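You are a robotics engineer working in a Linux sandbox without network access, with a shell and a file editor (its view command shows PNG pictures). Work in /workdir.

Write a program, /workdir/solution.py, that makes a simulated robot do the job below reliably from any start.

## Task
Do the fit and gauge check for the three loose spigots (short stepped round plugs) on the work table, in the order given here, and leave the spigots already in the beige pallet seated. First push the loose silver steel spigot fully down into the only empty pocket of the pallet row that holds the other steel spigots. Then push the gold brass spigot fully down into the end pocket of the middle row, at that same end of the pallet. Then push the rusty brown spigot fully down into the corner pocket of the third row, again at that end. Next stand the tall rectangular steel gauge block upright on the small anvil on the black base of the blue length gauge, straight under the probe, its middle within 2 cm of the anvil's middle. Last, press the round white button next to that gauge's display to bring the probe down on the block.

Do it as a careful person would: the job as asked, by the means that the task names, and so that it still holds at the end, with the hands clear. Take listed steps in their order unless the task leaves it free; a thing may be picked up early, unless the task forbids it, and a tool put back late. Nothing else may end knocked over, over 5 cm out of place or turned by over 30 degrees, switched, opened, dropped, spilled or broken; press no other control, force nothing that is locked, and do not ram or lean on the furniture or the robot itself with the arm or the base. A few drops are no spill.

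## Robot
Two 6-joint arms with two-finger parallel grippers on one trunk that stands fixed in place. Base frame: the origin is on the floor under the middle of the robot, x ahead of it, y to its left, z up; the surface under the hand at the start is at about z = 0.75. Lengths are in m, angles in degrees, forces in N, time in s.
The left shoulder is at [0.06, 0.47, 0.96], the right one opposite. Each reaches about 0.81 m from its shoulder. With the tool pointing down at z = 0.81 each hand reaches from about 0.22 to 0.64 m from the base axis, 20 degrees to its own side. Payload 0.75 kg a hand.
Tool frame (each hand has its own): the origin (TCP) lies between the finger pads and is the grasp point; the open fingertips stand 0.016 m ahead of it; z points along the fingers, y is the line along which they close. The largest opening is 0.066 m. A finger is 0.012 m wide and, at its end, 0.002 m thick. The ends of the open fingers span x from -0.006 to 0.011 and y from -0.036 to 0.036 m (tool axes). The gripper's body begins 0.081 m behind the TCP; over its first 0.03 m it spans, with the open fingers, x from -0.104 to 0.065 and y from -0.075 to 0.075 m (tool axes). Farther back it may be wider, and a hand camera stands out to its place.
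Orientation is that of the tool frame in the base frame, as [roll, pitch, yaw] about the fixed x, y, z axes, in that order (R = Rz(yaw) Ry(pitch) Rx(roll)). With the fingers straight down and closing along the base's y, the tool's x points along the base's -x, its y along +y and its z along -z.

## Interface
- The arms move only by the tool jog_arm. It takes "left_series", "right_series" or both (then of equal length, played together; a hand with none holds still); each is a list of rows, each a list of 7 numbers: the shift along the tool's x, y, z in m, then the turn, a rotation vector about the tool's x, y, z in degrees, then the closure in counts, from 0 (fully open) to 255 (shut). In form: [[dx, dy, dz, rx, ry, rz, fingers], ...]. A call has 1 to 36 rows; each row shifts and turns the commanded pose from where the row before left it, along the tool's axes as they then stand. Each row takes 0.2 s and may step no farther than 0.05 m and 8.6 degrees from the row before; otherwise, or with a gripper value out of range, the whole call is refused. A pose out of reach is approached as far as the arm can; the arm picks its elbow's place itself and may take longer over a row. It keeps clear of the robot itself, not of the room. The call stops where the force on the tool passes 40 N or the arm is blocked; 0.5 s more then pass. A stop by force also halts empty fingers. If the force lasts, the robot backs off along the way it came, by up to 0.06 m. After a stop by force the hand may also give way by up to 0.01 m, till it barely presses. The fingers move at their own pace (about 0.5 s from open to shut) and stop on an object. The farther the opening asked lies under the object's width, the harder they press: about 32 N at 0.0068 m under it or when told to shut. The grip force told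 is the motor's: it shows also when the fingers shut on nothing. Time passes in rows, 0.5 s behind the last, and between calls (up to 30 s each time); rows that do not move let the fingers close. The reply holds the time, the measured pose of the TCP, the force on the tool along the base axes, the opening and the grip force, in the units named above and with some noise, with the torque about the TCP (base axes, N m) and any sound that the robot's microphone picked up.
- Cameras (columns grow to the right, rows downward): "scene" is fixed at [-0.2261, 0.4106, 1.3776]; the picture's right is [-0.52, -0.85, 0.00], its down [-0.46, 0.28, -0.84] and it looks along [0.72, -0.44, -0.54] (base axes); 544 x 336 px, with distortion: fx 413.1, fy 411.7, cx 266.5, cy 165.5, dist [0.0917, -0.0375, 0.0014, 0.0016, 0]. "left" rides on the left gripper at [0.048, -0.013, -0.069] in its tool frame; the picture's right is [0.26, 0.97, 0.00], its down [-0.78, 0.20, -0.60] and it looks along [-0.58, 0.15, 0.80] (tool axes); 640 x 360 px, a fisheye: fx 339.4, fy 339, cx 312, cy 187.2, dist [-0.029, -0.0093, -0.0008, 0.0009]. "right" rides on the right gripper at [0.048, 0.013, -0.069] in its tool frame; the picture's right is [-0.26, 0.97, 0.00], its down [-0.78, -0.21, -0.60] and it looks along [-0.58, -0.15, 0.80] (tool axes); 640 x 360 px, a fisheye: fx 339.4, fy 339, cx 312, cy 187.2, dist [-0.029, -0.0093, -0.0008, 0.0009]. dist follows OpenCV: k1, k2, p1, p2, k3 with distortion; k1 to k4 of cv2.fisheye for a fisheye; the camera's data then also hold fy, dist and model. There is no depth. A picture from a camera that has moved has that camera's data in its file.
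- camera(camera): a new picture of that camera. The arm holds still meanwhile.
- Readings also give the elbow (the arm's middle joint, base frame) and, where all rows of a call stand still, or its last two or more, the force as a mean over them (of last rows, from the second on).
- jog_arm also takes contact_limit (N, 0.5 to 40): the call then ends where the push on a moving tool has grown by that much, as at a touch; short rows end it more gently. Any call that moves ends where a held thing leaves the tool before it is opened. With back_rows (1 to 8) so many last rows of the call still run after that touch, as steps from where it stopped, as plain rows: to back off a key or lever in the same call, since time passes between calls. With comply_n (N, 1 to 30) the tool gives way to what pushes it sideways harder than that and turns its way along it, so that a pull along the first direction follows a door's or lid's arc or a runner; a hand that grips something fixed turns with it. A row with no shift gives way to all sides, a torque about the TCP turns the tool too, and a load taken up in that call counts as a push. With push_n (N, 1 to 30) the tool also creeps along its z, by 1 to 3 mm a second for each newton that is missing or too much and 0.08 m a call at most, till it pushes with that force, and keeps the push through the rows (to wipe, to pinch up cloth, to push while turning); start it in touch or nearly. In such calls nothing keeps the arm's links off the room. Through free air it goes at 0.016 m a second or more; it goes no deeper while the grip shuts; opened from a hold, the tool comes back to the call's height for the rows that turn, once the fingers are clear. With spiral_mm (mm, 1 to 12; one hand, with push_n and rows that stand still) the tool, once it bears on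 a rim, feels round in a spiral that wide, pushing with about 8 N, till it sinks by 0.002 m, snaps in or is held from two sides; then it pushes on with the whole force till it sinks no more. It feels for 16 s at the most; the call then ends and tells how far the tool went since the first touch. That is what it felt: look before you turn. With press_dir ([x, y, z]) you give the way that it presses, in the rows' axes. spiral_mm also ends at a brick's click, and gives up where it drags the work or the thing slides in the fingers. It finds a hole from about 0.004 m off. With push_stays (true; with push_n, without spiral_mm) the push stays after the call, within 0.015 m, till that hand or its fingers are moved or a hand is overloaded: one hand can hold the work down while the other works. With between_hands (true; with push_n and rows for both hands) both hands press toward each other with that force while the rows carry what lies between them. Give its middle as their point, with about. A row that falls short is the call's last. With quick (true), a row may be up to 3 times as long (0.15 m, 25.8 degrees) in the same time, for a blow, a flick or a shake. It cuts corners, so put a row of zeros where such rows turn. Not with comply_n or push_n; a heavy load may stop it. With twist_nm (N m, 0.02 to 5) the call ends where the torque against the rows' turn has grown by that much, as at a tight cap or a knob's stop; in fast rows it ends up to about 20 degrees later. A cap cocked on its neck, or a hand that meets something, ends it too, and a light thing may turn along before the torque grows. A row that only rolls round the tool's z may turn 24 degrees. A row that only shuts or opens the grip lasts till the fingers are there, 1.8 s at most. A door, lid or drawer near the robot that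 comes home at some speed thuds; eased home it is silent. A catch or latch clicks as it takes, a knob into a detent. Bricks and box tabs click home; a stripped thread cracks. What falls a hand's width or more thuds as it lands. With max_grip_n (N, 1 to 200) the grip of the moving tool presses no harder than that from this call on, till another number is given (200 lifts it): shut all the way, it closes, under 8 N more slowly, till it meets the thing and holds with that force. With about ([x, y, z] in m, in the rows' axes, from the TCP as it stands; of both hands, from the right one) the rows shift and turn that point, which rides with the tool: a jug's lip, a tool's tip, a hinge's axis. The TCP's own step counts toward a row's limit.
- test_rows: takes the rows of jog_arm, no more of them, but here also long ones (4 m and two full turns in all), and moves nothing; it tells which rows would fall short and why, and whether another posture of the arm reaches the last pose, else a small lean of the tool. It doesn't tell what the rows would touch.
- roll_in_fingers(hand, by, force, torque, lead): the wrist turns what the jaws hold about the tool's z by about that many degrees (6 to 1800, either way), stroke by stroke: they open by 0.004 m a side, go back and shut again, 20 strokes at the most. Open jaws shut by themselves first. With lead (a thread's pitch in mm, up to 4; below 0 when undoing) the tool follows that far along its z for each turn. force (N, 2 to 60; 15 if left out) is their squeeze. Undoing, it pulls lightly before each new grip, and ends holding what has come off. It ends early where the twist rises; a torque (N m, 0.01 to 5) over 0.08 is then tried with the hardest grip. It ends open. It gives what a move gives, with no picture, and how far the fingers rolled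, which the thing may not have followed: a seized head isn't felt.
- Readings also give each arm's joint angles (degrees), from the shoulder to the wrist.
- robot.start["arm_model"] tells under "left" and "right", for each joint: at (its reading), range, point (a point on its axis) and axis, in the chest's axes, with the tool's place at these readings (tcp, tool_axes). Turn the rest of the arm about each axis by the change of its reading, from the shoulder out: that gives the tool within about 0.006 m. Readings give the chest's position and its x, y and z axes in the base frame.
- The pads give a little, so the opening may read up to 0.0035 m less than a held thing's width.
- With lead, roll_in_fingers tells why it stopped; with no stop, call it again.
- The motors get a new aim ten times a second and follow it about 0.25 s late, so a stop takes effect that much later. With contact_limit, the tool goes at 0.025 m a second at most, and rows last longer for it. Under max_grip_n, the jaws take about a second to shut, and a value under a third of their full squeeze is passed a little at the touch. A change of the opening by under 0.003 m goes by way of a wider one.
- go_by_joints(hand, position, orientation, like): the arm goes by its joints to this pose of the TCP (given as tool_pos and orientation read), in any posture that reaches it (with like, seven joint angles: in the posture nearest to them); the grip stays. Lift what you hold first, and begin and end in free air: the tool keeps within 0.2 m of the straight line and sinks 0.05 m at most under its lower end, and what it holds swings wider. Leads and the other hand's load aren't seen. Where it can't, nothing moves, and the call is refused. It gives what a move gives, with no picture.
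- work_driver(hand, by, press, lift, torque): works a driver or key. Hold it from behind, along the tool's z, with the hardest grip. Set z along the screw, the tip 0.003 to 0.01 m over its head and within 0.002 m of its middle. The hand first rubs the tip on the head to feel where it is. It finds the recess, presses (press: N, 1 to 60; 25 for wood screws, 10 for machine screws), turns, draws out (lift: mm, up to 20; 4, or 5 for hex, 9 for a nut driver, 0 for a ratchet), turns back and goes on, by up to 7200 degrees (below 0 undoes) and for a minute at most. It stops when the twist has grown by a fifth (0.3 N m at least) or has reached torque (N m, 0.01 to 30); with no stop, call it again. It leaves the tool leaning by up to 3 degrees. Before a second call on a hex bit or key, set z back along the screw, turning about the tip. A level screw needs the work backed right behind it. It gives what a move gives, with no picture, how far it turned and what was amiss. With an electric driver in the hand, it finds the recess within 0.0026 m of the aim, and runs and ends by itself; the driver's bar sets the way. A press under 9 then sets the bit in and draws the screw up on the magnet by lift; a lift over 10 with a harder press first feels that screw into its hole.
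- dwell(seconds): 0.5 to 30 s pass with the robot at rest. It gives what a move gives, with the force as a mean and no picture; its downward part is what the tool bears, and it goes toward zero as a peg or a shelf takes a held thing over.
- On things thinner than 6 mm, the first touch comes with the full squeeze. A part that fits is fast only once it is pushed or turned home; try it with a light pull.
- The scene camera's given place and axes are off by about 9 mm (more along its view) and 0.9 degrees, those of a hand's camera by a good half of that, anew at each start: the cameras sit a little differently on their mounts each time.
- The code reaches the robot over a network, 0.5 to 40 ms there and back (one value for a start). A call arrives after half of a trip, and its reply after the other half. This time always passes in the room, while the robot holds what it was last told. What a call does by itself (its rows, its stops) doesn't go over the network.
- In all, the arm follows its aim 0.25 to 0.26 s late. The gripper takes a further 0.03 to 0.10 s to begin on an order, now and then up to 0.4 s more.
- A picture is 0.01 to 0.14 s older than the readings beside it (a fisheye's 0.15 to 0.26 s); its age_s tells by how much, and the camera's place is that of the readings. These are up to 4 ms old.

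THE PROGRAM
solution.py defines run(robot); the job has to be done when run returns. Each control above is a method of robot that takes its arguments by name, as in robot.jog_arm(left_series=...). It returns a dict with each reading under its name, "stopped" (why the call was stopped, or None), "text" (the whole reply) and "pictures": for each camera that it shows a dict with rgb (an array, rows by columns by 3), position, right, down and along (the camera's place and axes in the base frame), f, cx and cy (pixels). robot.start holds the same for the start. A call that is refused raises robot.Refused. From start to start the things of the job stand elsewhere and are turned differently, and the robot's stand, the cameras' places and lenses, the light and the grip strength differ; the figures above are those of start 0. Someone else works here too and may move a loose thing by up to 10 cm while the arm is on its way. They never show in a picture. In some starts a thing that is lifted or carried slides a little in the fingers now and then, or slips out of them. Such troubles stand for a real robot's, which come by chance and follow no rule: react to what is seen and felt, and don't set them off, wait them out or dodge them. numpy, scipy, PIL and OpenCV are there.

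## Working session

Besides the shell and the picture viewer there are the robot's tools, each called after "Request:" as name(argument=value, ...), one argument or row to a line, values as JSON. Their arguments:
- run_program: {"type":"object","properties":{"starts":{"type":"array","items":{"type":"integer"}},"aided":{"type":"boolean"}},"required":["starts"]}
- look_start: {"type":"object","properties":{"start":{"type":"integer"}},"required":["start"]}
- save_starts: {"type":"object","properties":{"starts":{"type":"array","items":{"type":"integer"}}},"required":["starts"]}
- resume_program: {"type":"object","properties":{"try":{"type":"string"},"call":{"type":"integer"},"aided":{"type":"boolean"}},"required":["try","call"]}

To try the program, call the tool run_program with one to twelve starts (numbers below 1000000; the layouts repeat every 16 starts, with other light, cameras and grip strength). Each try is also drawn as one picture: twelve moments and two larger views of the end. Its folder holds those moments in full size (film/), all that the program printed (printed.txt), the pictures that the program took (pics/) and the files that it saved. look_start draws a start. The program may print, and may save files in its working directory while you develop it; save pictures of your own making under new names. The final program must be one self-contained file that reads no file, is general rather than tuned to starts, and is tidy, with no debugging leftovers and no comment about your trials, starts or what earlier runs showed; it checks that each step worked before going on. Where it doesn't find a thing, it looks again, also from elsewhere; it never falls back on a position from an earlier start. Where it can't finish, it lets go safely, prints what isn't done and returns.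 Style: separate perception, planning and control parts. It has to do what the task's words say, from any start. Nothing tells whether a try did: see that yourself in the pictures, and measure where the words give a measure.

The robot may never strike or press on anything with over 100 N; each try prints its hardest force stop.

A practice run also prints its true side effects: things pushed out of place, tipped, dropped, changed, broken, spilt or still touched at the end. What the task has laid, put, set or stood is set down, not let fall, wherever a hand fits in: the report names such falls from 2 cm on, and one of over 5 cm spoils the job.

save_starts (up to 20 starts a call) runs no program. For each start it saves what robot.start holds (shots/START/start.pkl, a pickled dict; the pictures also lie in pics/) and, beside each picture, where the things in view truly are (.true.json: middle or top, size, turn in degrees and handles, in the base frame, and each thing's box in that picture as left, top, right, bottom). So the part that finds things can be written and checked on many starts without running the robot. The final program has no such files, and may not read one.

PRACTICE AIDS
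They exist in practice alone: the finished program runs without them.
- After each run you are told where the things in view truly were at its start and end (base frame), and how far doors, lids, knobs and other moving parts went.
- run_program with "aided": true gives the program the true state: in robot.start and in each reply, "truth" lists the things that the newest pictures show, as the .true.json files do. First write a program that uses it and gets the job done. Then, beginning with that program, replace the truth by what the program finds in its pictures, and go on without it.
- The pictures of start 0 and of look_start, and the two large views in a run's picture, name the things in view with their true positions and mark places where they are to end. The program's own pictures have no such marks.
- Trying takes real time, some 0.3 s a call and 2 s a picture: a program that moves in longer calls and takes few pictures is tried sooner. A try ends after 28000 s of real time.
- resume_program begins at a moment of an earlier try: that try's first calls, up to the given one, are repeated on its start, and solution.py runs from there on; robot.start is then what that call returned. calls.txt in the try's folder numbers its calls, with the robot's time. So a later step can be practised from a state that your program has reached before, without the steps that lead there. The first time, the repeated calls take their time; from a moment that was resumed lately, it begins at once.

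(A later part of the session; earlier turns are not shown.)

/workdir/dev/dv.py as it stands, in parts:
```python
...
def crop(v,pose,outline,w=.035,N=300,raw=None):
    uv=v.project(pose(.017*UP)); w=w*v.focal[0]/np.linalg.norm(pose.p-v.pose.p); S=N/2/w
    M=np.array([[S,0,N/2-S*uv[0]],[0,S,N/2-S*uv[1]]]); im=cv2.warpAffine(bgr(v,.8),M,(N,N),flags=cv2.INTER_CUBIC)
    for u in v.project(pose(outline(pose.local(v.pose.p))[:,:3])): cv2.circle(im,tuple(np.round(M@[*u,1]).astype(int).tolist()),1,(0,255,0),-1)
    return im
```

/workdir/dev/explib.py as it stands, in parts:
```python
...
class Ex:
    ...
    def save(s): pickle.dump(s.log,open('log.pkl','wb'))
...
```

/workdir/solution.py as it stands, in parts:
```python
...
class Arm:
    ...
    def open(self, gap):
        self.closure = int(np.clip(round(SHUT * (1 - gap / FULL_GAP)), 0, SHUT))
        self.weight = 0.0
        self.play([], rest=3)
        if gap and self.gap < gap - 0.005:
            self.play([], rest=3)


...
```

View /workdir/v/final_displays.png

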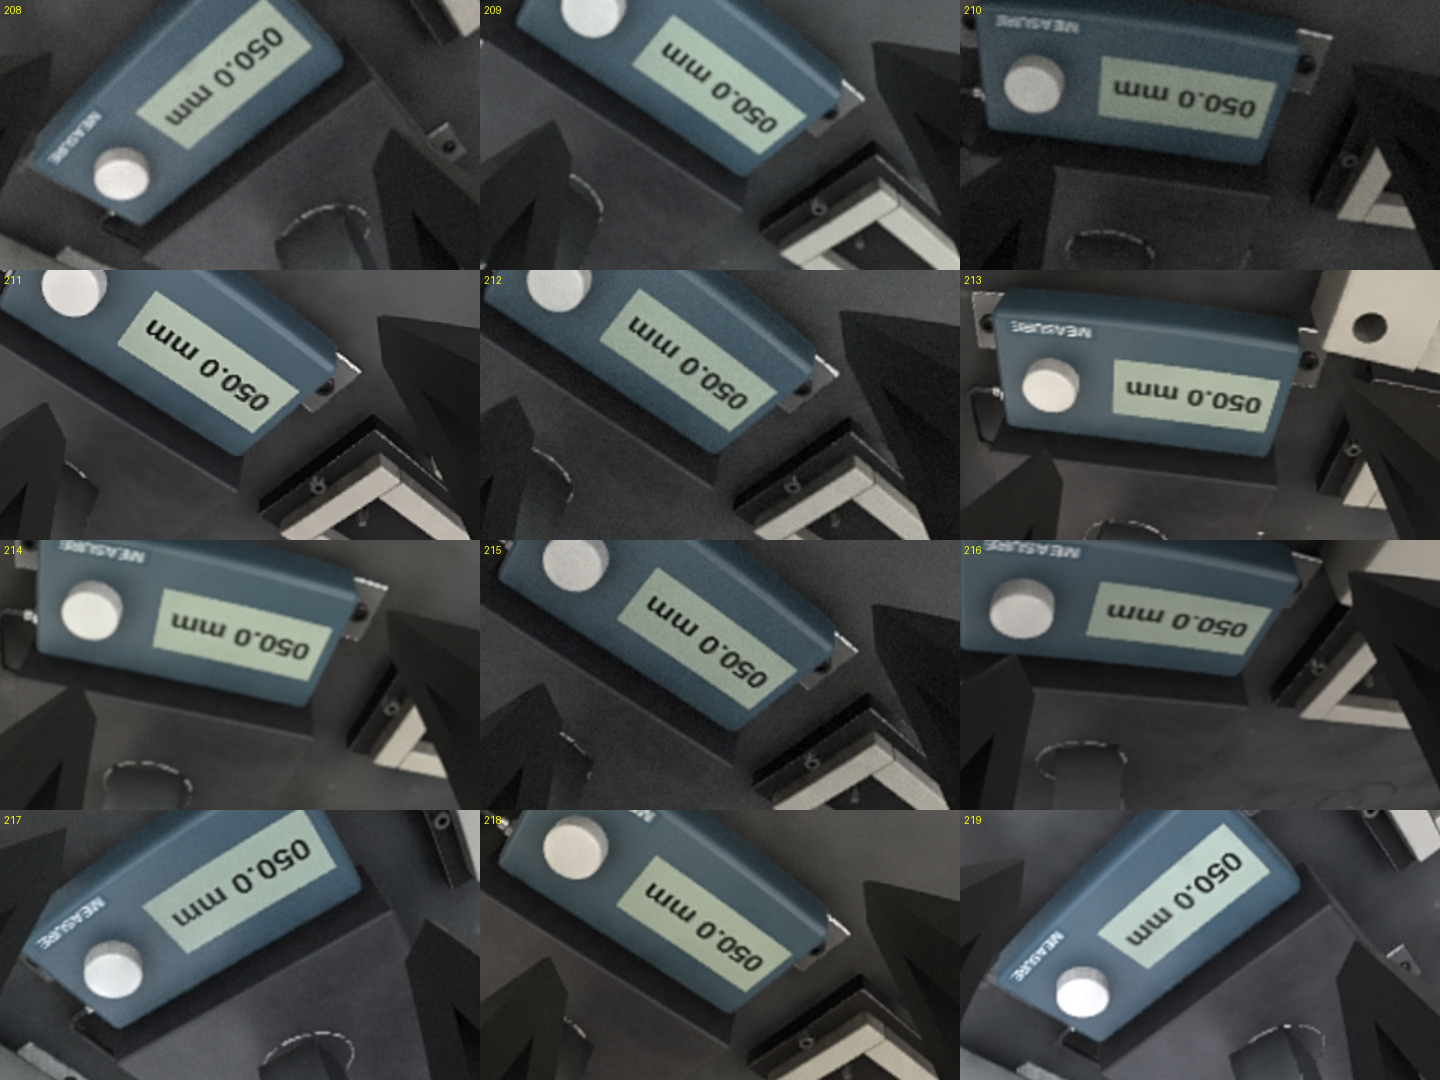

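Request:
run_program(
  starts=[220,221,222,223,1324,2461,3598,4735,5872,7014],
)

```text
start 220: the program ran to its end; ended at 360 s after 189 calls; force stops 0; side effects: none; picture: runs/023_start220/film.png
truly, at the start (base frame, m): steel spigot middle [0.403, -0.332, 0.765], turned 104.0 degrees; fifth front pallet pocket top [0.276, -0.167, 0.767], turned -91.0 degrees; brass spigot middle [0.297, -0.266, 0.765], turned -180.0 degrees; fifth middle pallet pocket top [0.344, -0.168, 0.767], turned -91.0 degrees; rusty spigot middle [0.287, -0.353, 0.765], turned 75.0 degrees; fifth back pallet pocket top [0.438, -0.171, 0.767], turned -91.0 degrees; gauge block middle [0.481, -0.368, 0.775], turned 31.0 degrees; gauge anvil top [0.65, -0.285, 0.785], turned -90.0 degrees; white measure button middle [0.556, -0.32, 0.776], slid to -0.0 (shut 0.0, open 0.004); gauge probe middle [0.65, -0.285, 0.975], slid to 0.0 (shut 0.0, open 0.11); steel spigot middle [0.275, -0.095, 0.783], turned -89.0 degrees; first table drawer middle [0.37, 0.516, 0.63], slid to 0.0 (shut 0.0, open 0.34); green wheel button middle [0.565, -0.445, 0.814], slid to -0.0 (shut 0.0, open 0.004); steel spigot middle [0.282, 0.122, 0.783], turned -92.0 degrees; steel spigot middle [0.28, -0.023, 0.783], turned -91.0 degrees
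truly, at the end (base frame, m): steel spigot middle [0.278, -0.164, 0.783], turned 137.0 degrees; fifth front pallet pocket top [0.276, -0.167, 0.767], turned -91.0 degrees; brass spigot middle [0.343, -0.168, 0.783], turned 178.0 degrees; fifth middle pallet pocket top [0.344, -0.168, 0.767], turned -91.0 degrees; rusty spigot middle [0.44, -0.169, 0.783], turned 74.0 degrees; fifth back pallet pocket top [0.438, -0.171, 0.767], turned -91.0 degrees; gauge block middle [0.647, -0.284, 0.81], turned 77.0 degrees; gauge anvil top [0.65, -0.285, 0.785], turned -90.0 degrees; white measure button middle [0.556, -0.32, 0.776], slid to -0.0 (shut 0.0, open 0.004); green wheel button middle [0.565, -0.445, 0.814], slid to -0.0 (shut 0.0, open 0.004); red stop button middle [0.565, -0.5, 0.814], slid to -0.0 (shut 0.0, open 0.004); blue cycle button middle [0.565, -0.555, 0.814], slid to -0.0 (shut 0.0, open 0.004); hatch switch middle [0.565, -0.625, 0.822], turned to 0.0 degrees (shut 0.0, open 90.0); gauge probe middle [0.65, -0.285, 0.975], slid to 0.0 (shut 0.0, open 0.11)
truly, parts that move: white measure button slides from 0 (shut) to 4 (open) mm: -0 at the start, -0 to 2.7 on the way, -0 at the end; gauge probe slides from 0 (shut) to 110 (open) mm: 0 at the start, 0 to 33.1 on the way, 0 at the end; first table drawer slides from 0 (shut) to 340 (open) mm: 0 at the start, 0 to 0 on the way, 0 at the end; green wheel button slides from 0 (shut) to 4 (open) mm: -0 at the start, -0 to -0 on the way, -0 at the end; red stop button slides from 0 (shut) to 4 (open) mm: -0 at the start, -0 to -0 on the way, -0 at the end; blue cycle button slides from 0 (shut) to 4 (open) mm: -0 at the start, -0 to -0 on the way, -0 at the end; hatch switch turns from 0 (shut) to 90 (open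) degrees: 0 at the start, 0 to 0 on the way, 0 at the end; second table drawer slides from 0 (shut) to 340 (open) mm: 0 at the start, 0 to 0 on the way, 0 at the end
Setback: the right arm stopped (stopped in row 7 (right hand): the held thing left the tool; the commanded pose is now the measured one).
Setback: the right arm stopped (stopped in row 7 (right hand): the held thing left the tool; the commanded pose is now the measured one).
The job is done.

start 221: the program ran to its end; ended at 437 s after 189 calls; force stops 0; side effects: none; picture: runs/023_start221/film.png
truly, at the start (base frame, m): steel spigot middle [0.411, -0.141, 0.765], turned 18.0 degrees; fifth front pallet pocket top [0.335, 0.014, 0.767], turned -90.0 degrees; brass spigot middle [0.34, -0.087, 0.765], turned 163.0 degrees; fifth middle pallet pocket top [0.403, 0.014, 0.767], turned -90.0 degrees; rusty spigot middle [0.386, -0.279, 0.765], turned 7.0 degrees; fifth back pallet pocket top [0.497, 0.014, 0.767], turned -90.0 degrees; gauge block middle [0.441, -0.342, 0.775], turned 162.0 degrees; gauge anvil top [0.7, -0.335, 0.785], turned -90.0 degrees; white measure button middle [0.606, -0.37, 0.776], slid to -0.0 (shut 0.0, open 0.004); steel spigot middle [0.335, 0.086, 0.783], turned -90.0 degrees; gauge probe middle [0.7, -0.335, 0.975], slid to 0.0 (shut 0.0, open 0.11); steel spigot middle [0.335, 0.158, 0.783], turned -90.0 degrees; green wheel button middle [0.615, -0.495, 0.814], slid to -0.0 (shut 0.0, open 0.004); parts pallet middle [0.435, 0.158, 0.765], turned -90.0 degrees; steel spigot middle [0.335, 0.23, 0.783], turned -90.0 degrees; blue cycle button middle [0.615, -0.605, 0.814], slid to -0.0 (shut 0.0, open 0.004)
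truly, at the end (base frame, m): steel spigot middle [0.336, 0.016, 0.783], turned 23.0 degrees; fifth front pallet pocket top [0.335, 0.014, 0.767], turned -90.0 degrees; brass spigot middle [0.405, 0.017, 0.783], turned 156.0 degrees; fifth middle pallet pocket top [0.403, 0.014, 0.767], turned -90.0 degrees; rusty spigot middle [0.497, 0.016, 0.783], turned -12.0 degrees; fifth back pallet pocket top [0.497, 0.014, 0.767], turned -90.0 degrees; gauge block middle [0.699, -0.336, 0.81], turned 162.0 degrees; gauge anvil top [0.7, -0.335, 0.785], turned -90.0 degrees; white measure button middle [0.606, -0.37, 0.776], slid to -0.0 (shut 0.0, open 0.004); steel spigot middle [0.335, 0.302, 0.783], turned -90.0 degrees; steel spigot middle [0.335, 0.23, 0.783], turned -90.0 degrees; steel spigot middle [0.335, 0.158, 0.783], turned -90.0 degrees
truly, parts that move: white measure button slides from 0 (shut) to 4 (open) mm: -0 at the start, -0 to 4 on the way, -0 at the end; gauge probe slides from 0 (shut) to 110 (open) mm: 0 at the start, 0 to 45.4 on the way, 0 at the end; green wheel button slides from 0 (shut) to 4 (open) mm: -0 at the start, -0 to -0 on the way, -0 at the end; blue cycle button slides from 0 (shut) to 4 (open) mm: -0 at the start, -0 to -0 on the way, -0 at the end; third table drawer slides from 0 (shut) to 340 (open) mm: 0 at the start, 0 to 0 on the way, 0 at the end; hatch switch turns from 0 (shut) to 90 (open) degrees: 0 at the start, 0 to 0 on the way, 0 at the end; second table drawer slides from 0 (shut) to 340 (open) mm: 0 at the start, 0 to 0 on the way, 0 at the end; first table drawer slides from 0 (shut) to 340 (open) mm: 0 at the start, 0 to 0 on the way, 0 at the end
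Setback: the rusty spigot has moved.
Setback: the right arm stopped (stopped in row 15 (right hand): the held thing left the tool; the commanded pose is now the measured one).
The job is done.

start 222: the program ran to its end; ended at 295 s after 147 calls; force stops 0; side effects: none; picture: runs/023_start222/film.png
truly, at the start (base frame, m): steel spigot middle [0.395, -0.271, 0.765], turned 1.0 degrees; fifth front pallet pocket top [0.424, -0.05, 0.767], turned -135.0 degrees; brass spigot middle [0.326, -0.134, 0.765], turned 94.0 degrees; fifth middle pallet pocket top [0.472, -0.098, 0.767], turned -135.0 degrees; rusty spigot middle [0.303, -0.215, 0.765], turned -95.0 degrees; fifth back pallet pocket top [0.538, -0.165, 0.767], turned -135.0 degrees; gauge block middle [0.31, -0.308, 0.775], turned 95.0 degrees; gauge anvil top [0.435, -0.555, 0.785], turned -135.0 degrees; white measure button middle [0.344, -0.513, 0.776], slid to -0.0 (shut 0.0, open 0.004); gauge probe middle [0.435, -0.555, 0.975], slid to 0.0 (shut 0.0, open 0.11); steel spigot middle [0.474, 0.001, 0.783], turned -135.0 degrees; green wheel button middle [0.262, -0.608, 0.814], slid to -0.0 (shut 0.0, open 0.004); steel spigot middle [0.525, 0.052, 0.783], turned -135.0 degrees; red stop button middle [0.223, -0.647, 0.814], slid to -0.0 (shut 0.0, open 0.004); blue cycle button middle [0.184, -0.686, 0.814], slid to -0.0 (shut 0.0, open 0.004); steel spigot middle [0.576, 0.103, 0.783], turned -135.0 degrees
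truly, at the end (base frame, m): steel spigot middle [0.424, -0.049, 0.783], turned -1.0 degrees; fifth front pallet pocket top [0.424, -0.05, 0.767], turned -135.0 degrees; brass spigot middle [0.474, -0.096, 0.783], turned 97.0 degrees; fifth middle pallet pocket top [0.472, -0.098, 0.767], turned -135.0 degrees; rusty spigot middle [0.541, -0.164, 0.783], turned -109.0 degrees; fifth back pallet pocket top [0.538, -0.165, 0.767], turned -135.0 degrees; gauge block middle [0.435, -0.553, 0.81], turned 123.0 degrees; gauge anvil top [0.435, -0.555, 0.785], turned -135.0 degrees; white measure button middle [0.344, -0.513, 0.776], slid to -0.0 (shut 0.0, open 0.004); gauge probe middle [0.435, -0.555, 0.975], slid to 0.0 (shut 0.0, open 0.11); green wheel button middle [0.262, -0.608, 0.814], slid to -0.0 (shut 0.0, open 0.004); red stop button middle [0.223, -0.647, 0.814], slid to -0.0 (shut 0.0, open 0.004); blue cycle button middle [0.184, -0.686, 0.814], slid to -0.0 (shut 0.0, open 0.004); yellow reset button middle [0.226, -0.728, 0.814], slid to -0.0 (shut 0.0, open 0.004); hatch switch middle [0.134, -0.735, 0.822], turned to 0.0 degrees (shut 0.0, open 90.0); main switch middle [0.203, -0.804, 0.821], turned to 90.0 degrees (shut 0.0, open 90.0)
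truly, parts that move: white measure button slides from 0 (shut) to 4 (open) mm: -0 at the start, -0 to 4 on the way, -0 at the end; gauge probe slides from 0 (shut) to 110 (open) mm: 0 at the start, 0 to 41.7 on the way, 0 at the end; green wheel button slides from 0 (shut) to 4 (open) mm: -0 at the start, -0 to -0 on the way, -0 at the end; red stop button slides from 0 (shut) to 4 (open) mm: -0 at the start, -0 to -0 on the way, -0 at the end; blue cycle button slides from 0 (shut) to 4 (open) mm: -0 at the start, -0 to -0 on the way, -0 at the end; yellow reset button slides from 0 (shut) to 4 (open) mm: -0 at the start, -0 to -0 on the way, -0 at the end; hatch switch turns from 0 (shut) to 90 (open) degrees: 0 at the start, 0 to 0 on the way, 0 at the end; main switch turns from 0 (shut) to 90 (open) degrees: 90 at the start, 90 to 90 on the way, 90 at the end
The job is done.

start 223: the program ran to its end; ended at 618 s after 234 calls; force stops 0; side effects: none; picture: runs/023_start223/film.png
truly, at the start (base frame, m): steel spigot middle [0.442, -0.06, 0.765], turned -166.0 degrees; fifth front pallet pocket top [0.335, 0.1, 0.767], turned -90.0 degrees; brass spigot middle [0.391, 0.011, 0.765], turned 3.0 degrees; fifth middle pallet pocket top [0.403, 0.1, 0.767], turned -90.0 degrees; rusty spigot middle [0.402, -0.153, 0.765], turned -176.0 degrees; fifth back pallet pocket top [0.497, 0.1, 0.767], turned -90.0 degrees; gauge block middle [0.466, -0.169, 0.775], turned -13.0 degrees; gauge anvil top [0.7, -0.185, 0.785], turned -90.0 degrees; white measure button middle [0.606, -0.22, 0.776], slid to -0.0 (shut 0.0, open 0.004); steel spigot middle [0.335, 0.172, 0.783], turned -90.0 degrees; steel spigot middle [0.335, 0.244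, 0.783], turned -90.0 degrees; parts pallet middle [0.435, 0.244, 0.765], turned -90.0 degrees; steel spigot middle [0.335, 0.316, 0.783], turned -90.0 degrees; gauge probe middle [0.7, -0.185, 0.975], slid to 0.0 (shut 0.0, open 0.11); steel spigot middle [0.335, 0.388, 0.783], turned -90.0 degrees
truly, at the end (base frame, m): steel spigot middle [0.338, 0.103, 0.783], turned -169.0 degrees; fifth front pallet pocket top [0.335, 0.1, 0.767], turned -90.0 degrees; brass spigot middle [0.405, 0.098, 0.783], turned 2.0 degrees; fifth middle pallet pocket top [0.403, 0.1, 0.767], turned -90.0 degrees; rusty spigot middle [0.5, 0.097, 0.783], turned -139.0 degrees; fifth back pallet pocket top [0.497, 0.1, 0.767], turned -90.0 degrees; gauge block middle [0.698, -0.187, 0.81], turned 5.0 degrees; gauge anvil top [0.7, -0.185, 0.785], turned -90.0 degrees; white measure button middle [0.606, -0.22, 0.776], slid to -0.0 (shut 0.0, open 0.004); steel spigot middle [0.335, 0.388, 0.783], turned -90.0 degrees; steel spigot middle [0.335, 0.316, 0.783], turned -90.0 degrees; steel spigot middle [0.335, 0.244, 0.783], turned -90.0 degrees; steel spigot middle [0.335, 0.172, 0.783], turned -90.0 degrees; parts pallet middle [0.435, 0.244, 0.765], turned -90.0 degrees; hatch switch middle [0.615, -0.525, 0.822], turned to 0.0 degrees (shut 0.0, open 90.0)
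truly, parts that move: white measure button slides from 0 (shut) to 4 (open) mm: -0 at the start, -0 to 4 on the way, -0 at the end; gauge probe slides from 0 (shut) to 110 (open) mm: 0 at the start, 0 to 51.4 on the way, 0 at the end; hatch switch turns from 0 (shut) to 90 (open) degrees: 0 at the start, 0 to 0 on the way, 0 at the end; blue cycle button slides from 0 (shut) to 4 (open) mm: -0 at the start, -0 to -0 on the way, -0 at the end; second table drawer slides from 0 (shut) to 340 (open) mm: 0 at the start, 0 to 0 on the way, 0 at the end; green wheel button slides from 0 (shut) to 4 (open) mm: -0 at the start, -0 to -0 on the way, -0 at the end; first table drawer slides from 0 (shut) to 340 (open) mm: 0 at the start, 0 to 0 on the way, 0 at the end; third table drawer slides from 0 (shut) to 340 (open) mm: 0 at the start, 0 to 0 on the way, 0 at the end
Setback: the steel spigot has moved.
Setback: the brass spigot has moved.
The job is done.

start 1324: the program ran to its end; ended at 311 s after 162 calls; force stops 0; side effects: none; picture: runs/023_start1324/film.png
truly, at the start (base frame, m): steel spigot middle [0.403, -0.332, 0.765], turned 105.0 degrees; fifth front pallet pocket top [0.276, -0.167, 0.767], turned -91.0 degrees; brass spigot middle [0.297, -0.266, 0.765], turned -180.0 degrees; fifth middle pallet pocket top [0.344, -0.168, 0.767], turned -91.0 degrees; rusty spigot middle [0.287, -0.353, 0.765], turned 75.0 degrees; fifth back pallet pocket top [0.438, -0.17, 0.767], turned -91.0 degrees; gauge block middle [0.481, -0.368, 0.775], turned 31.0 degrees; gauge anvil top [0.65, -0.285, 0.785], turned -90.0 degrees; white measure button middle [0.556, -0.32, 0.776], slid to -0.0 (shut 0.0, open 0.004); red stop button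 middle [0.565, -0.5, 0.814], slid to -0.0 (shut 0.0, open 0.004); green wheel button middle [0.565, -0.445, 0.814], slid to -0.0 (shut 0.0, open 0.004); blue cycle button middle [0.565, -0.555, 0.814], slid to -0.0 (shut 0.0, open 0.004); hatch switch middle [0.565, -0.625, 0.822], turned to 0.0 degrees (shut 0.0, open 90.0); yellow reset button middle [0.624, -0.555, 0.814], slid to -0.0 (shut 0.0, open 0.004); chuck switch middle [0.565, -0.705, 0.822], turned to 0.0 degrees (shut 0.0, open 90.0); first table drawer middle [0.37, 0.516, 0.63], slid to 0.0 (shut 0.0, open 0.34)
truly, at the end (base frame, m): steel spigot middle [0.278, -0.164, 0.783], turned 131.0 degrees; fifth front pallet pocket top [0.277, -0.167, 0.767], turned -91.0 degrees; brass spigot middle [0.345, -0.167, 0.783], turned 178.0 degrees; fifth middle pallet pocket top [0.344, -0.168, 0.767], turned -91.0 degrees; rusty spigot middle [0.44, -0.169, 0.783], turned 74.0 degrees; fifth back pallet pocket top [0.438, -0.17, 0.767], turned -91.0 degrees; gauge block middle [0.646, -0.286, 0.81], turned 77.0 degrees; gauge anvil top [0.65, -0.285, 0.785], turned -90.0 degrees; white measure button middle [0.556, -0.32, 0.776], slid to -0.0 (shut 0.0, open 0.004); green wheel button middle [0.565, -0.445, 0.814], slid to -0.0 (shut 0.0, open 0.004); red stop button middle [0.565, -0.5, 0.814], slid to -0.0 (shut 0.0, open 0.004); blue cycle button middle [0.565, -0.555, 0.814], slid to -0.0 (shut 0.0, open 0.004); hatch switch middle [0.565, -0.625, 0.822], turned to 0.0 degrees (shut 0.0, open 90.0)
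truly, parts that move: white measure button slides from 0 (shut) to 4 (open) mm: -0 at the start, -0 to 3.5 on the way, -0 at the end; red stop button slides from 0 (shut) to 4 (open) mm: -0 at the start, -0 to -0 on the way, -0 at the end; green wheel button slides from 0 (shut) to 4 (open) mm: -0 at the start, -0 to -0 on the way, -0 at the end; blue cycle button slides from 0 (shut) to 4 (open) mm: -0 at the start, -0 to -0 on the way, -0 at the end; hatch switch turns from 0 (shut) to 90 (open) degrees: 0 at the start, 0 to 0 on the way, 0 at the end; yellow reset button slides from 0 (shut) to 4 (open) mm: -0 at the start, -0 to -0 on the way, -0 at the end; chuck switch turns from 0 (shut) to 90 (open) degrees: 0 at the start, 0 to 0 on the way, 0 at the end; first table drawer slides from 0 (shut) to 340 (open) mm: 0 at the start, 0 to 0 on the way, 0 at the end
The job is done.

start 2461: the program ran to its end; ended at 403 s after 171 calls; force stops 0; side effects: none; picture: runs/023_start2461/film.png
truly, at the start (base frame, m): steel spigot middle [0.411, -0.141, 0.765], turned 18.0 degrees; fifth front pallet pocket top [0.335, 0.014, 0.767], turned -90.0 degrees; brass spigot middle [0.34, -0.087, 0.765], turned 163.0 degrees; fifth middle pallet pocket top [0.403, 0.014, 0.767], turned -90.0 degrees; rusty spigot middle [0.386, -0.279, 0.765], turned 7.0 degrees; fifth back pallet pocket top [0.497, 0.014, 0.767], turned -90.0 degrees; gauge block middle [0.441, -0.342, 0.775], turned 162.0 degrees; gauge anvil top [0.7, -0.335, 0.785], turned -90.0 degrees; white measure button middle [0.606, -0.37, 0.776], slid to -0.0 (shut 0.0, open 0.004); steel spigot middle [0.335, 0.086, 0.783], turned -90.0 degrees; steel spigot middle [0.335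, 0.158, 0.783], turned -90.0 degrees; steel spigot middle [0.335, 0.23, 0.783], turned -90.0 degrees; parts pallet middle [0.435, 0.158, 0.765], turned -90.0 degrees; gauge probe middle [0.7, -0.335, 0.975], slid to 0.0 (shut 0.0, open 0.11); green wheel button middle [0.615, -0.495, 0.814], slid to -0.0 (shut 0.0, open 0.004); red stop button middle [0.615, -0.55, 0.814], slid to -0.0 (shut 0.0, open 0.004)
truly, at the end (base frame, m): steel spigot middle [0.334, 0.014, 0.783], turned 24.0 degrees; fifth front pallet pocket top [0.335, 0.014, 0.767], turned -90.0 degrees; brass spigot middle [0.403, 0.015, 0.783], turned 156.0 degrees; fifth middle pallet pocket top [0.403, 0.014, 0.767], turned -90.0 degrees; rusty spigot middle [0.5, 0.017, 0.783], turned 59.0 degrees; fifth back pallet pocket top [0.497, 0.014, 0.767], turned -90.0 degrees; gauge block middle [0.7, -0.335, 0.81], turned 162.0 degrees; gauge anvil top [0.7, -0.335, 0.785], turned -90.0 degrees; white measure button middle [0.606, -0.37, 0.776], slid to -0.0 (shut 0.0, open 0.004); steel spigot middle [0.335, 0.302, 0.783], turned -90.0 degrees; steel spigot middle [0.335, 0.23, 0.783], turned -90.0 degrees; steel spigot middle [0.335, 0.158, 0.783], turned -90.0 degrees
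truly, parts that move: white measure button slides from 0 (shut) to 4 (open) mm: -0 at the start, -0 to 4 on the way, -0 at the end; gauge probe slides from 0 (shut) to 110 (open) mm: 0 at the start, 0 to 53.1 on the way, 0 at the end; green wheel button slides from 0 (shut) to 4 (open) mm: -0 at the start, -0 to -0 on the way, -0 at the end; red stop button slides from 0 (shut) to 4 (open) mm: -0 at the start, -0 to -0 on the way, -0 at the end; blue cycle button slides from 0 (shut) to 4 (open) mm: -0 at the start, -0 to -0 on the way, -0 at the end; hatch switch turns from 0 (shut) to 90 (open) degrees: 0 at the start, 0 to 0 on the way, 0 at the end; second table drawer slides from 0 (shut) to 340 (open) mm: 0 at the start, 0 to 0 on the way, 0 at the end; first table drawer slides from 0 (shut) to 340 (open) mm: 0 at the start, 0 to 0 on the way, 0 at the end
Setback: the right arm stopped (stopped in row 9 (right hand): the held thing left the tool; the commanded pose is now the measured one).
The job is done.

start 3598: the program ran to its end; ended at 313 s after 148 calls; force stops 0; side effects: none; picture: runs/023_start3598/film.png
truly, at the start (base frame, m): steel spigot middle [0.395, -0.271, 0.765], turned 1.0 degrees; fifth front pallet pocket top [0.424, -0.05, 0.767], turned -135.0 degrees; brass spigot middle [0.326, -0.134, 0.765], turned 94.0 degrees; fifth middle pallet pocket top [0.472, -0.098, 0.767], turned -135.0 degrees; rusty spigot middle [0.303, -0.215, 0.765], turned -95.0 degrees; fifth back pallet pocket top [0.538, -0.165, 0.767], turned -135.0 degrees; gauge block middle [0.31, -0.308, 0.775], turned 95.0 degrees; gauge anvil top [0.435, -0.555, 0.785], turned -135.0 degrees; white measure button middle [0.344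, -0.513, 0.776], slid to -0.0 (shut 0.0, open 0.004); gauge probe middle [0.435, -0.555, 0.975], slid to 0.0 (shut 0.0, open 0.11); green wheel button middle [0.262, -0.608, 0.814], slid to -0.0 (shut 0.0, open 0.004); red stop button middle [0.223, -0.647, 0.814], slid to -0.0 (shut 0.0, open 0.004)
truly, at the end (base frame, m): steel spigot middle [0.425, -0.048, 0.783], turned 0.0 degrees; fifth front pallet pocket top [0.424, -0.05, 0.767], turned -135.0 degrees; brass spigot middle [0.474, -0.096, 0.783], turned 97.0 degrees; fifth middle pallet pocket top [0.472, -0.098, 0.767], turned -135.0 degrees; rusty spigot middle [0.54, -0.163, 0.783], turned -108.0 degrees; fifth back pallet pocket top [0.538, -0.165, 0.767], turned -135.0 degrees; gauge block middle [0.433, -0.553, 0.81], turned 122.0 degrees; gauge anvil top [0.435, -0.555, 0.785], turned -135.0 degrees; white measure button middle [0.344, -0.513, 0.776], slid to -0.0 (shut 0.0, open 0.004); gauge probe middle [0.435, -0.555, 0.975], slid to 0.0 (shut 0.0, open 0.11); green wheel button middle [0.262, -0.608, 0.814], slid to -0.0 (shut 0.0, open 0.004); red stop button middle [0.223, -0.647, 0.814], slid to -0.0 (shut 0.0, open 0.004); blue cycle button middle [0.184, -0.686, 0.814], slid to -0.0 (shut 0.0, open 0.004); yellow reset button middle [0.226, -0.728, 0.814], slid to -0.0 (shut 0.0, open 0.004); hatch switch middle [0.134, -0.735, 0.822], turned to 0.0 degrees (shut 0.0, open 90.0); main switch middle [0.203, -0.804, 0.821], turned to 90.0 degrees (shut 0.0, open 90.0)
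truly, parts that move: white measure button slides from 0 (shut) to 4 (open) mm: -0 at the start, -0 to 4 on the way, -0 at the end; gauge probe slides from 0 (shut) to 110 (open) mm: 0 at the start, 0 to 38.7 on the way, 0 at the end; green wheel button slides from 0 (shut) to 4 (open) mm: -0 at the start, -0 to -0 on the way, -0 at the end; red stop button slides from 0 (shut) to 4 (open) mm: -0 at the start, -0 to -0 on the way, -0 at the end; blue cycle button slides from 0 (shut) to 4 (open) mm: -0 at the start, -0 to -0 on the way, -0 at the end; yellow reset button slides from 0 (shut) to 4 (open) mm: -0 at the start, -0 to -0 on the way, -0 at the end; hatch switch turns from 0 (shut) to 90 (open) degrees: 0 at the start, 0 to 0 on the way, 0 at the end; main switch turns from 0 (shut) to 90 (open) degrees: 90 at the start, 90 to 90 on the way, 90 at the end
The job is done.

start 4735: the program ran to its end; ended at 595 s after 222 calls; force stops 0; side effects: none; picture: runs/023_start4735/film.png
truly, at the start (base frame, m): steel spigot middle [0.442, -0.06, 0.765], turned -166.0 degrees; fifth front pallet pocket top [0.335, 0.1, 0.767], turned -90.0 degrees; brass spigot middle [0.391, 0.011, 0.765], turned 3.0 degrees; fifth middle pallet pocket top [0.403, 0.1, 0.767], turned -90.0 degrees; rusty spigot middle [0.402, -0.153, 0.765], turned -176.0 degrees; fifth back pallet pocket top [0.497, 0.1, 0.767], turned -90.0 degrees; gauge block middle [0.466, -0.169, 0.775], turned -13.0 degrees; gauge anvil top [0.7, -0.185, 0.785], turned -90.0 degrees; white measure button middle [0.606, -0.22, 0.776], slid to -0.0 (shut 0.0, open 0.004); steel spigot middle [0.335, 0.172, 0.783], turned -90.0 degrees; steel spigot middle [0.335, 0.244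, 0.783], turned -90.0 degrees; steel spigot middle [0.335, 0.316, 0.783], turned -90.0 degrees; parts pallet middle [0.435, 0.244, 0.765], turned -90.0 degrees; gauge probe middle [0.7, -0.185, 0.975], slid to 0.0 (shut 0.0, open 0.11); green wheel button middle [0.615, -0.345, 0.814], slid to -0.0 (shut 0.0, open 0.004); steel spigot middle [0.335, 0.388, 0.783], turned -90.0 degrees
truly, at the end (base frame, m): steel spigot middle [0.337, 0.103, 0.783], turned -161.0 degrees; fifth front pallet pocket top [0.335, 0.1, 0.767], turned -90.0 degrees; brass spigot middle [0.403, 0.099, 0.783], turned 19.0 degrees; fifth middle pallet pocket top [0.403, 0.1, 0.767], turned -90.0 degrees; rusty spigot middle [0.5, 0.098, 0.783], turned -154.0 degrees; fifth back pallet pocket top [0.497, 0.1, 0.767], turned -90.0 degrees; gauge block middle [0.698, -0.187, 0.81], turned 4.0 degrees; gauge anvil top [0.7, -0.185, 0.785], turned -90.0 degrees; white measure button middle [0.606, -0.22, 0.776], slid to -0.0 (shut 0.0, open 0.004); steel spigot middle [0.335, 0.388, 0.783], turned -90.0 degrees; steel spigot middle [0.335, 0.316, 0.783], turned -90.0 degrees; steel spigot middle [0.335, 0.244, 0.783], turned -90.0 degrees; steel spigot middle [0.335, 0.172, 0.783], turned -90.0 degrees; parts pallet middle [0.435, 0.244, 0.765], turned -90.0 degrees; hatch switch middle [0.615, -0.525, 0.822], turned to 0.0 degrees (shut 0.0, open 90.0); blue cycle button middle [0.615, -0.455, 0.814], slid to -0.0 (shut 0.0, open 0.004)
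truly, parts that move: white measure button slides from 0 (shut) to 4 (open) mm: -0 at the start, -0 to 4 on the way, -0 at the end; gauge probe slides from 0 (shut) to 110 (open) mm: 0 at the start, 0 to 53.5 on the way, 0 at the end; green wheel button slides from 0 (shut) to 4 (open) mm: -0 at the start, -0 to -0 on the way, -0 at the end; blue cycle button slides from 0 (shut) to 4 (open) mm: -0 at the start, -0 to -0 on the way, -0 at the end; second table drawer slides from 0 (shut) to 340 (open) mm: 0 at the start, 0 to 0 on the way, 0 at the end; first table drawer slides from 0 (shut) to 340 (open) mm: 0 at the start, 0 to 0 on the way, 0 at the end; third table drawer slides from 0 (shut) to 340 (open) mm: 0 at the start, 0 to 0 on the way, 0 at the end; hatch switch turns from 0 (shut) to 90 (open) degrees: 0 at the start, 0 to 0 on the way, 0 at the end
The job is done.

start 5872: the program ran to its end; ended at 350 s after 173 calls; force stops 0; side effects: none; picture: runs/023_start5872/film.png
truly, at the start (base frame, m): steel spigot middle [0.478, 0.162, 0.765], turned 145.0 degrees; fifth front pallet pocket top [0.327, 0.284, 0.767], turned -91.0 degrees; brass spigot middle [0.343, 0.148, 0.765], turned -75.0 degrees; fifth middle pallet pocket top [0.395, 0.283, 0.767], turned -91.0 degrees; rusty spigot middle [0.406, 0.104, 0.765], turned -72.0 degrees; fifth back pallet pocket top [0.489, 0.281, 0.767], turned -91.0 degrees; gauge block middle [0.329, 0.036, 0.775], turned -71.0 degrees; gauge anvil top [0.7, 0.165, 0.785], turned -90.0 degrees; white measure button middle [0.606, 0.13, 0.776], slid to -0.0 (shut 0.0, open 0.004); steel spigot middle [0.326, 0.356, 0.783], turned -89.0 degrees; steel spigot middle [0.331,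 0.428, 0.783], turned -91.0 degrees; steel spigot middle [0.333, 0.499, 0.783], turned -91.0 degrees; parts pallet middle [0.43, 0.426, 0.765], turned -91.0 degrees; green wheel button middle [0.615, 0.005, 0.814], slid to -0.0 (shut 0.0, open 0.004); red stop button middle [0.615, -0.05, 0.814], slid to -0.0 (shut 0.0, open 0.004); blue cycle button middle [0.615, -0.105, 0.814], slid to -0.0 (shut 0.0, open 0.004)
truly, at the end (base frame, m): steel spigot middle [0.33, 0.282, 0.783], turned 147.0 degrees; fifth front pallet pocket top [0.327, 0.284, 0.767], turned -91.0 degrees; brass spigot middle [0.397, 0.28, 0.783], turned -80.0 degrees; fifth middle pallet pocket top [0.395, 0.283, 0.767], turned -91.0 degrees; rusty spigot middle [0.49, 0.279, 0.783], turned -69.0 degrees; fifth back pallet pocket top [0.489, 0.281, 0.767], turned -91.0 degrees; gauge block middle [0.699, 0.161, 0.81], turned -96.0 degrees; gauge anvil top [0.7, 0.165, 0.785], turned -90.0 degrees; white measure button middle [0.606, 0.13, 0.776], slid to -0.0 (shut 0.0, open 0.004); vice jaw middle [0.289, -0.54, 0.82], slid to 0.0 (shut 0.0, open 0.08); vice screw bar middle [0.215, -0.54, 0.796], turned to 0.0 degrees (shut 0.0, open 200.0); steel spigot middle [0.333, 0.499, 0.783], turned -91.0 degrees; steel spigot middle [0.331, 0.428, 0.783], turned -91.0 degrees; steel spigot middle [0.331, 0.575, 0.783], turned -92.0 degrees; steel spigot middle [0.326, 0.356, 0.783], turned -89.0 degrees; parts pallet middle [0.43, 0.426, 0.765], turned -91.0 degrees
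truly, parts that move: white measure button slides from 0 (shut) to 4 (open) mm: -0 at the start, -0 to 4 on the way, -0 at the end; green wheel button slides from 0 (shut) to 4 (open) mm: -0 at the start, -0 to -0 on the way, -0 at the end; red stop button slides from 0 (shut) to 4 (open) mm: -0 at the start, -0 to -0 on the way, -0 at the end; blue cycle button slides from 0 (shut) to 4 (open) mm: -0 at the start, -0 to -0 on the way, -0 at the end; vice jaw slides from 0 (shut) to 80 (open) mm: 0 at the start, 0 to 0 on the way, 0 at the end; vice screw bar turns from 0 (shut) to 200 (open) degrees: 0 at the start, 0 to 0 on the way, 0 at the end; gauge probe slides from 0 (shut) to 110 (open) mm: 0 at the start, 0 to 0 on the way, 0 at the end; yellow reset button slides from 0 (shut) to 4 (open) mm: -0 at the start, -0 to -0 on the way, -0 at the end
The job is done.

start 7014: the program ran to its end; ended at 582 s after 209 calls; force stops 0; side effects: none; picture: runs/023_start7014/film.png
truly, at the start (base frame, m): steel spigot middle [0.477, -0.063, 0.765], turned -87.0 degrees; fifth front pallet pocket top [0.335, 0.071, 0.767], turned -90.0 degrees; brass spigot middle [0.387, -0.093, 0.765], turned 9.0 degrees; fifth middle pallet pocket top [0.403, 0.071, 0.767], turned -90.0 degrees; rusty spigot middle [0.318, -0.126, 0.765], turned -172.0 degrees; fifth back pallet pocket top [0.497, 0.071, 0.767], turned -90.0 degrees; gauge block middle [0.445, -0.249, 0.775], turned -115.0 degrees; gauge anvil top [0.7, -0.185, 0.785], turned -90.0 degrees; white measure button middle [0.606, -0.22, 0.776], slid to -0.0 (shut 0.0, open 0.004); steel spigot middle [0.335, 0.143, 0.783], turned -90.0 degrees; steel spigot middle [0.335, 0.215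, 0.783], turned -90.0 degrees; parts pallet middle [0.435, 0.215, 0.765], turned -90.0 degrees; steel spigot middle [0.335, 0.287, 0.783], turned -90.0 degrees; gauge probe middle [0.7, -0.185, 0.975], slid to 0.0 (shut 0.0, open 0.11); green wheel button middle [0.615, -0.345, 0.814], slid to -0.0 (shut 0.0, open 0.004); red stop button middle [0.615, -0.4, 0.814], slid to -0.0 (shut 0.0, open 0.004)
truly, at the end (base frame, m): steel spigot middle [0.337, 0.073, 0.783], turned -81.0 degrees; fifth front pallet pocket top [0.335, 0.071, 0.767], turned -90.0 degrees; brass spigot middle [0.406, 0.071, 0.783], turned 48.0 degrees; fifth middle pallet pocket top [0.403, 0.071, 0.767], turned -90.0 degrees; rusty spigot middle [0.5, 0.068, 0.783], turned -161.0 degrees; fifth back pallet pocket top [0.497, 0.071, 0.767], turned -90.0 degrees; gauge block middle [0.698, -0.187, 0.81], turned -86.0 degrees; gauge anvil top [0.7, -0.185, 0.785], turned -90.0 degrees; white measure button middle [0.606, -0.22, 0.776], slid to -0.0 (shut 0.0, open 0.004); steel spigot middle [0.335, 0.359, 0.783], turned -90.0 degrees; steel spigot middle [0.335, 0.287, 0.783], turned -90.0 degrees; steel spigot middle [0.335, 0.215, 0.783], turned -90.0 degrees; hatch switch middle [0.615, -0.525, 0.822], turned to 0.0 degrees (shut 0.0, open 90.0); blue cycle button middle [0.615, -0.455, 0.814], slid to -0.0 (shut 0.0, open 0.004)
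truly, parts that move: white measure button slides from 0 (shut) to 4 (open) mm: -0 at the start, -0 to 4 on the way, -0 at the end; gauge probe slides from 0 (shut) to 110 (open) mm: 0 at the start, 0 to 50 on the way, 0 at the end; green wheel button slides from 0 (shut) to 4 (open) mm: -0 at the start, -0 to -0 on the way, -0 at the end; red stop button slides from 0 (shut) to 4 (open) mm: -0 at the start, -0 to -0 on the way, -0 at the end; blue cycle button slides from 0 (shut) to 4 (open) mm: -0 at the start, -0 to -0 on the way, -0 at the end; hatch switch turns from 0 (shut) to 90 (open) degrees: 0 at the start, 0 to 0 on the way, 0 at the end; second table drawer slides from 0 (shut) to 340 (open) mm: 0 at the start, 0 to 0 on the way, 0 at the end; third table drawer slides from 0 (shut) to 340 (open) mm: 0 at the start, 0 to 0 on the way, 0 at the end
Setback: the left arm stopped (stopped in row 36 (left hand): the held thing left the tool; the commanded pose is now the measured one).
The job is done.
```

```bash
cd /workdir && python - <<'E'
import glob
from PIL import Image, ImageDraw
W,H=480,270
S=[220,221,222,223,1324,2461,3598,4735,5872,7014]
m=Image.new('RGB',(W*3,H*4))
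for i,s in enumerate(S):
    f=sorted(glob.glob(f'runs/023_start{s}/pics/*.png'))[-1]
    im=Image.open(f).convert('RGB').crop((160,60,480,240)).resize((W,H),Image.LANCZOS)
    ImageDraw.Draw(im).text((4,4),str(s),fill=(255,255,0))
    m.paste(im,((i%3)*W,(i//3)*H))
m.save('v/final_displays2.png')
E
cmp solution.py runs/023_start220/solution.py && echo "solution.py is the tested file"; grep -c "left the tool" runs/02[23]_*/printed.txt | grep -v ":0"; grep -l -E "has moved|isn't where" runs/02[23]_*/printed.txt
```

```text
solution.py is the tested file
runs/023_start220/printed.txt:2
runs/023_start221/printed.txt:1
runs/023_start2461/printed.txt:1
runs/023_start7014/printed.txt:1
runs/022_start210/printed.txt
runs/022_start211/printed.txt
runs/022_start214/printed.txt
runs/022_start216/printed.txt
runs/023_start221/printed.txt
runs/023_start223/printed.txt
```

View /workdir/v/final_displays2.png

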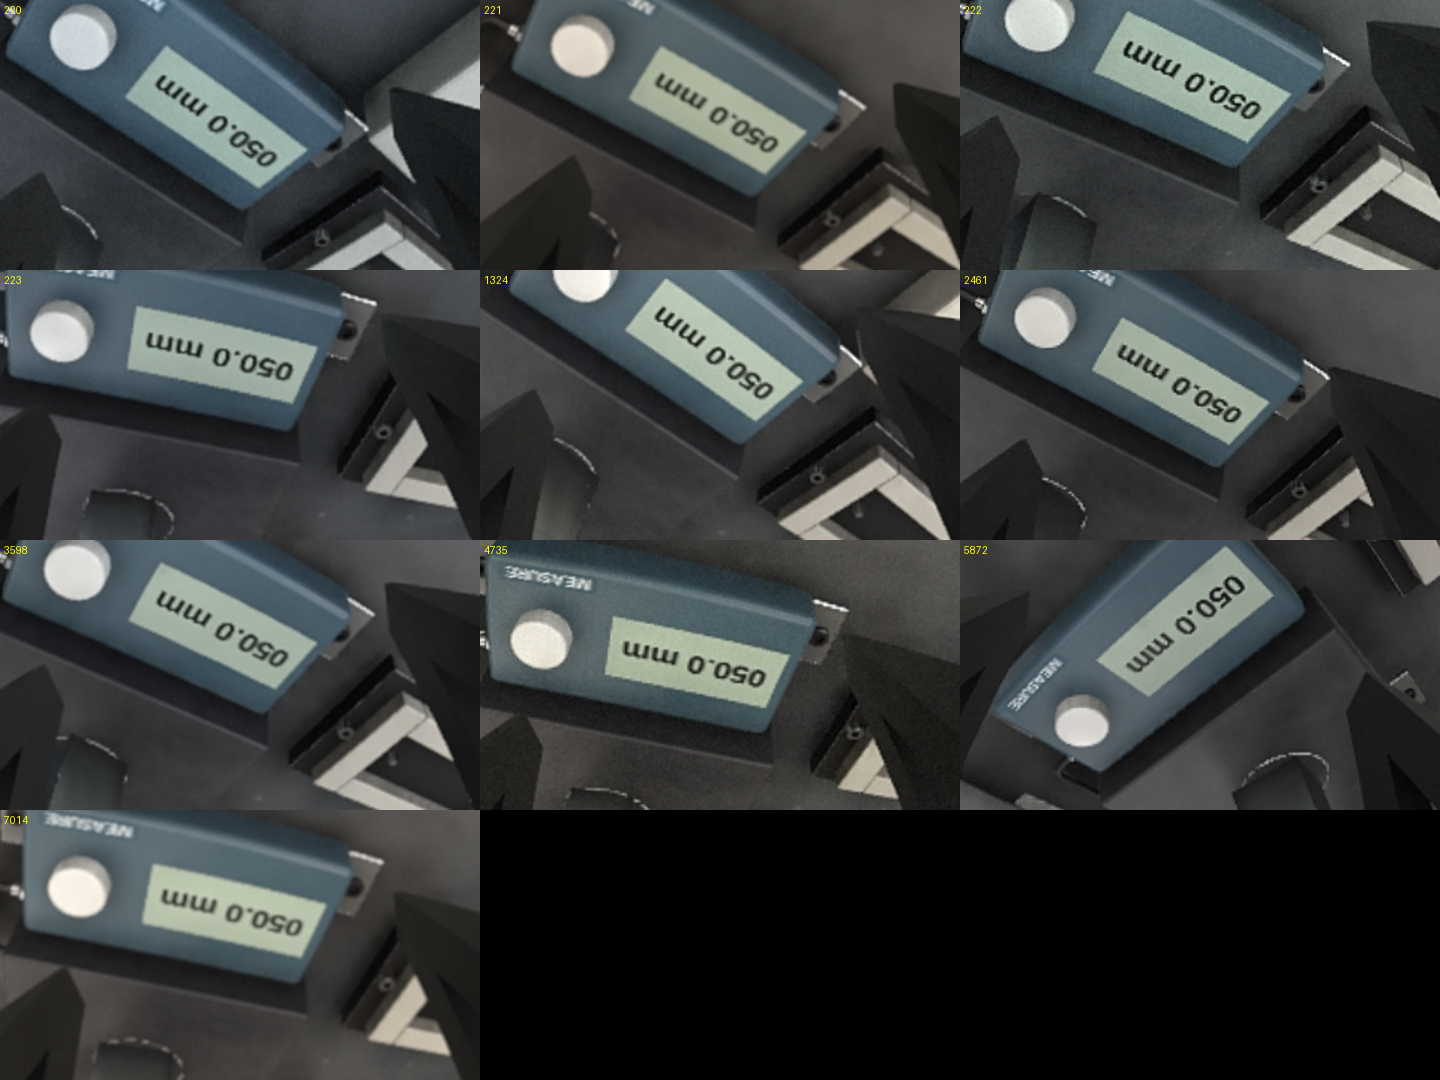

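View /workdir/runs/023_start220/film.png

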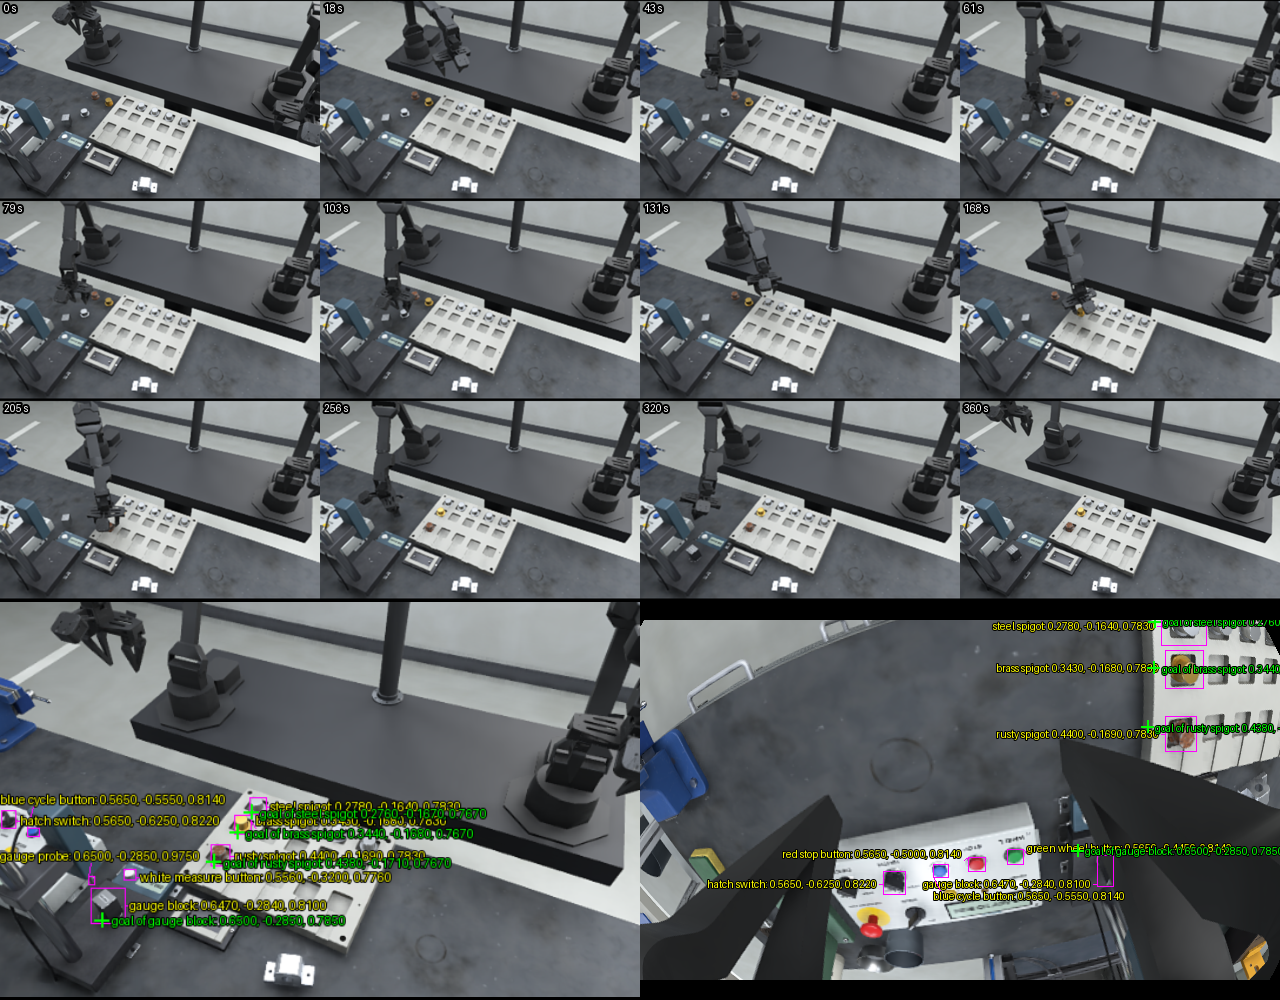

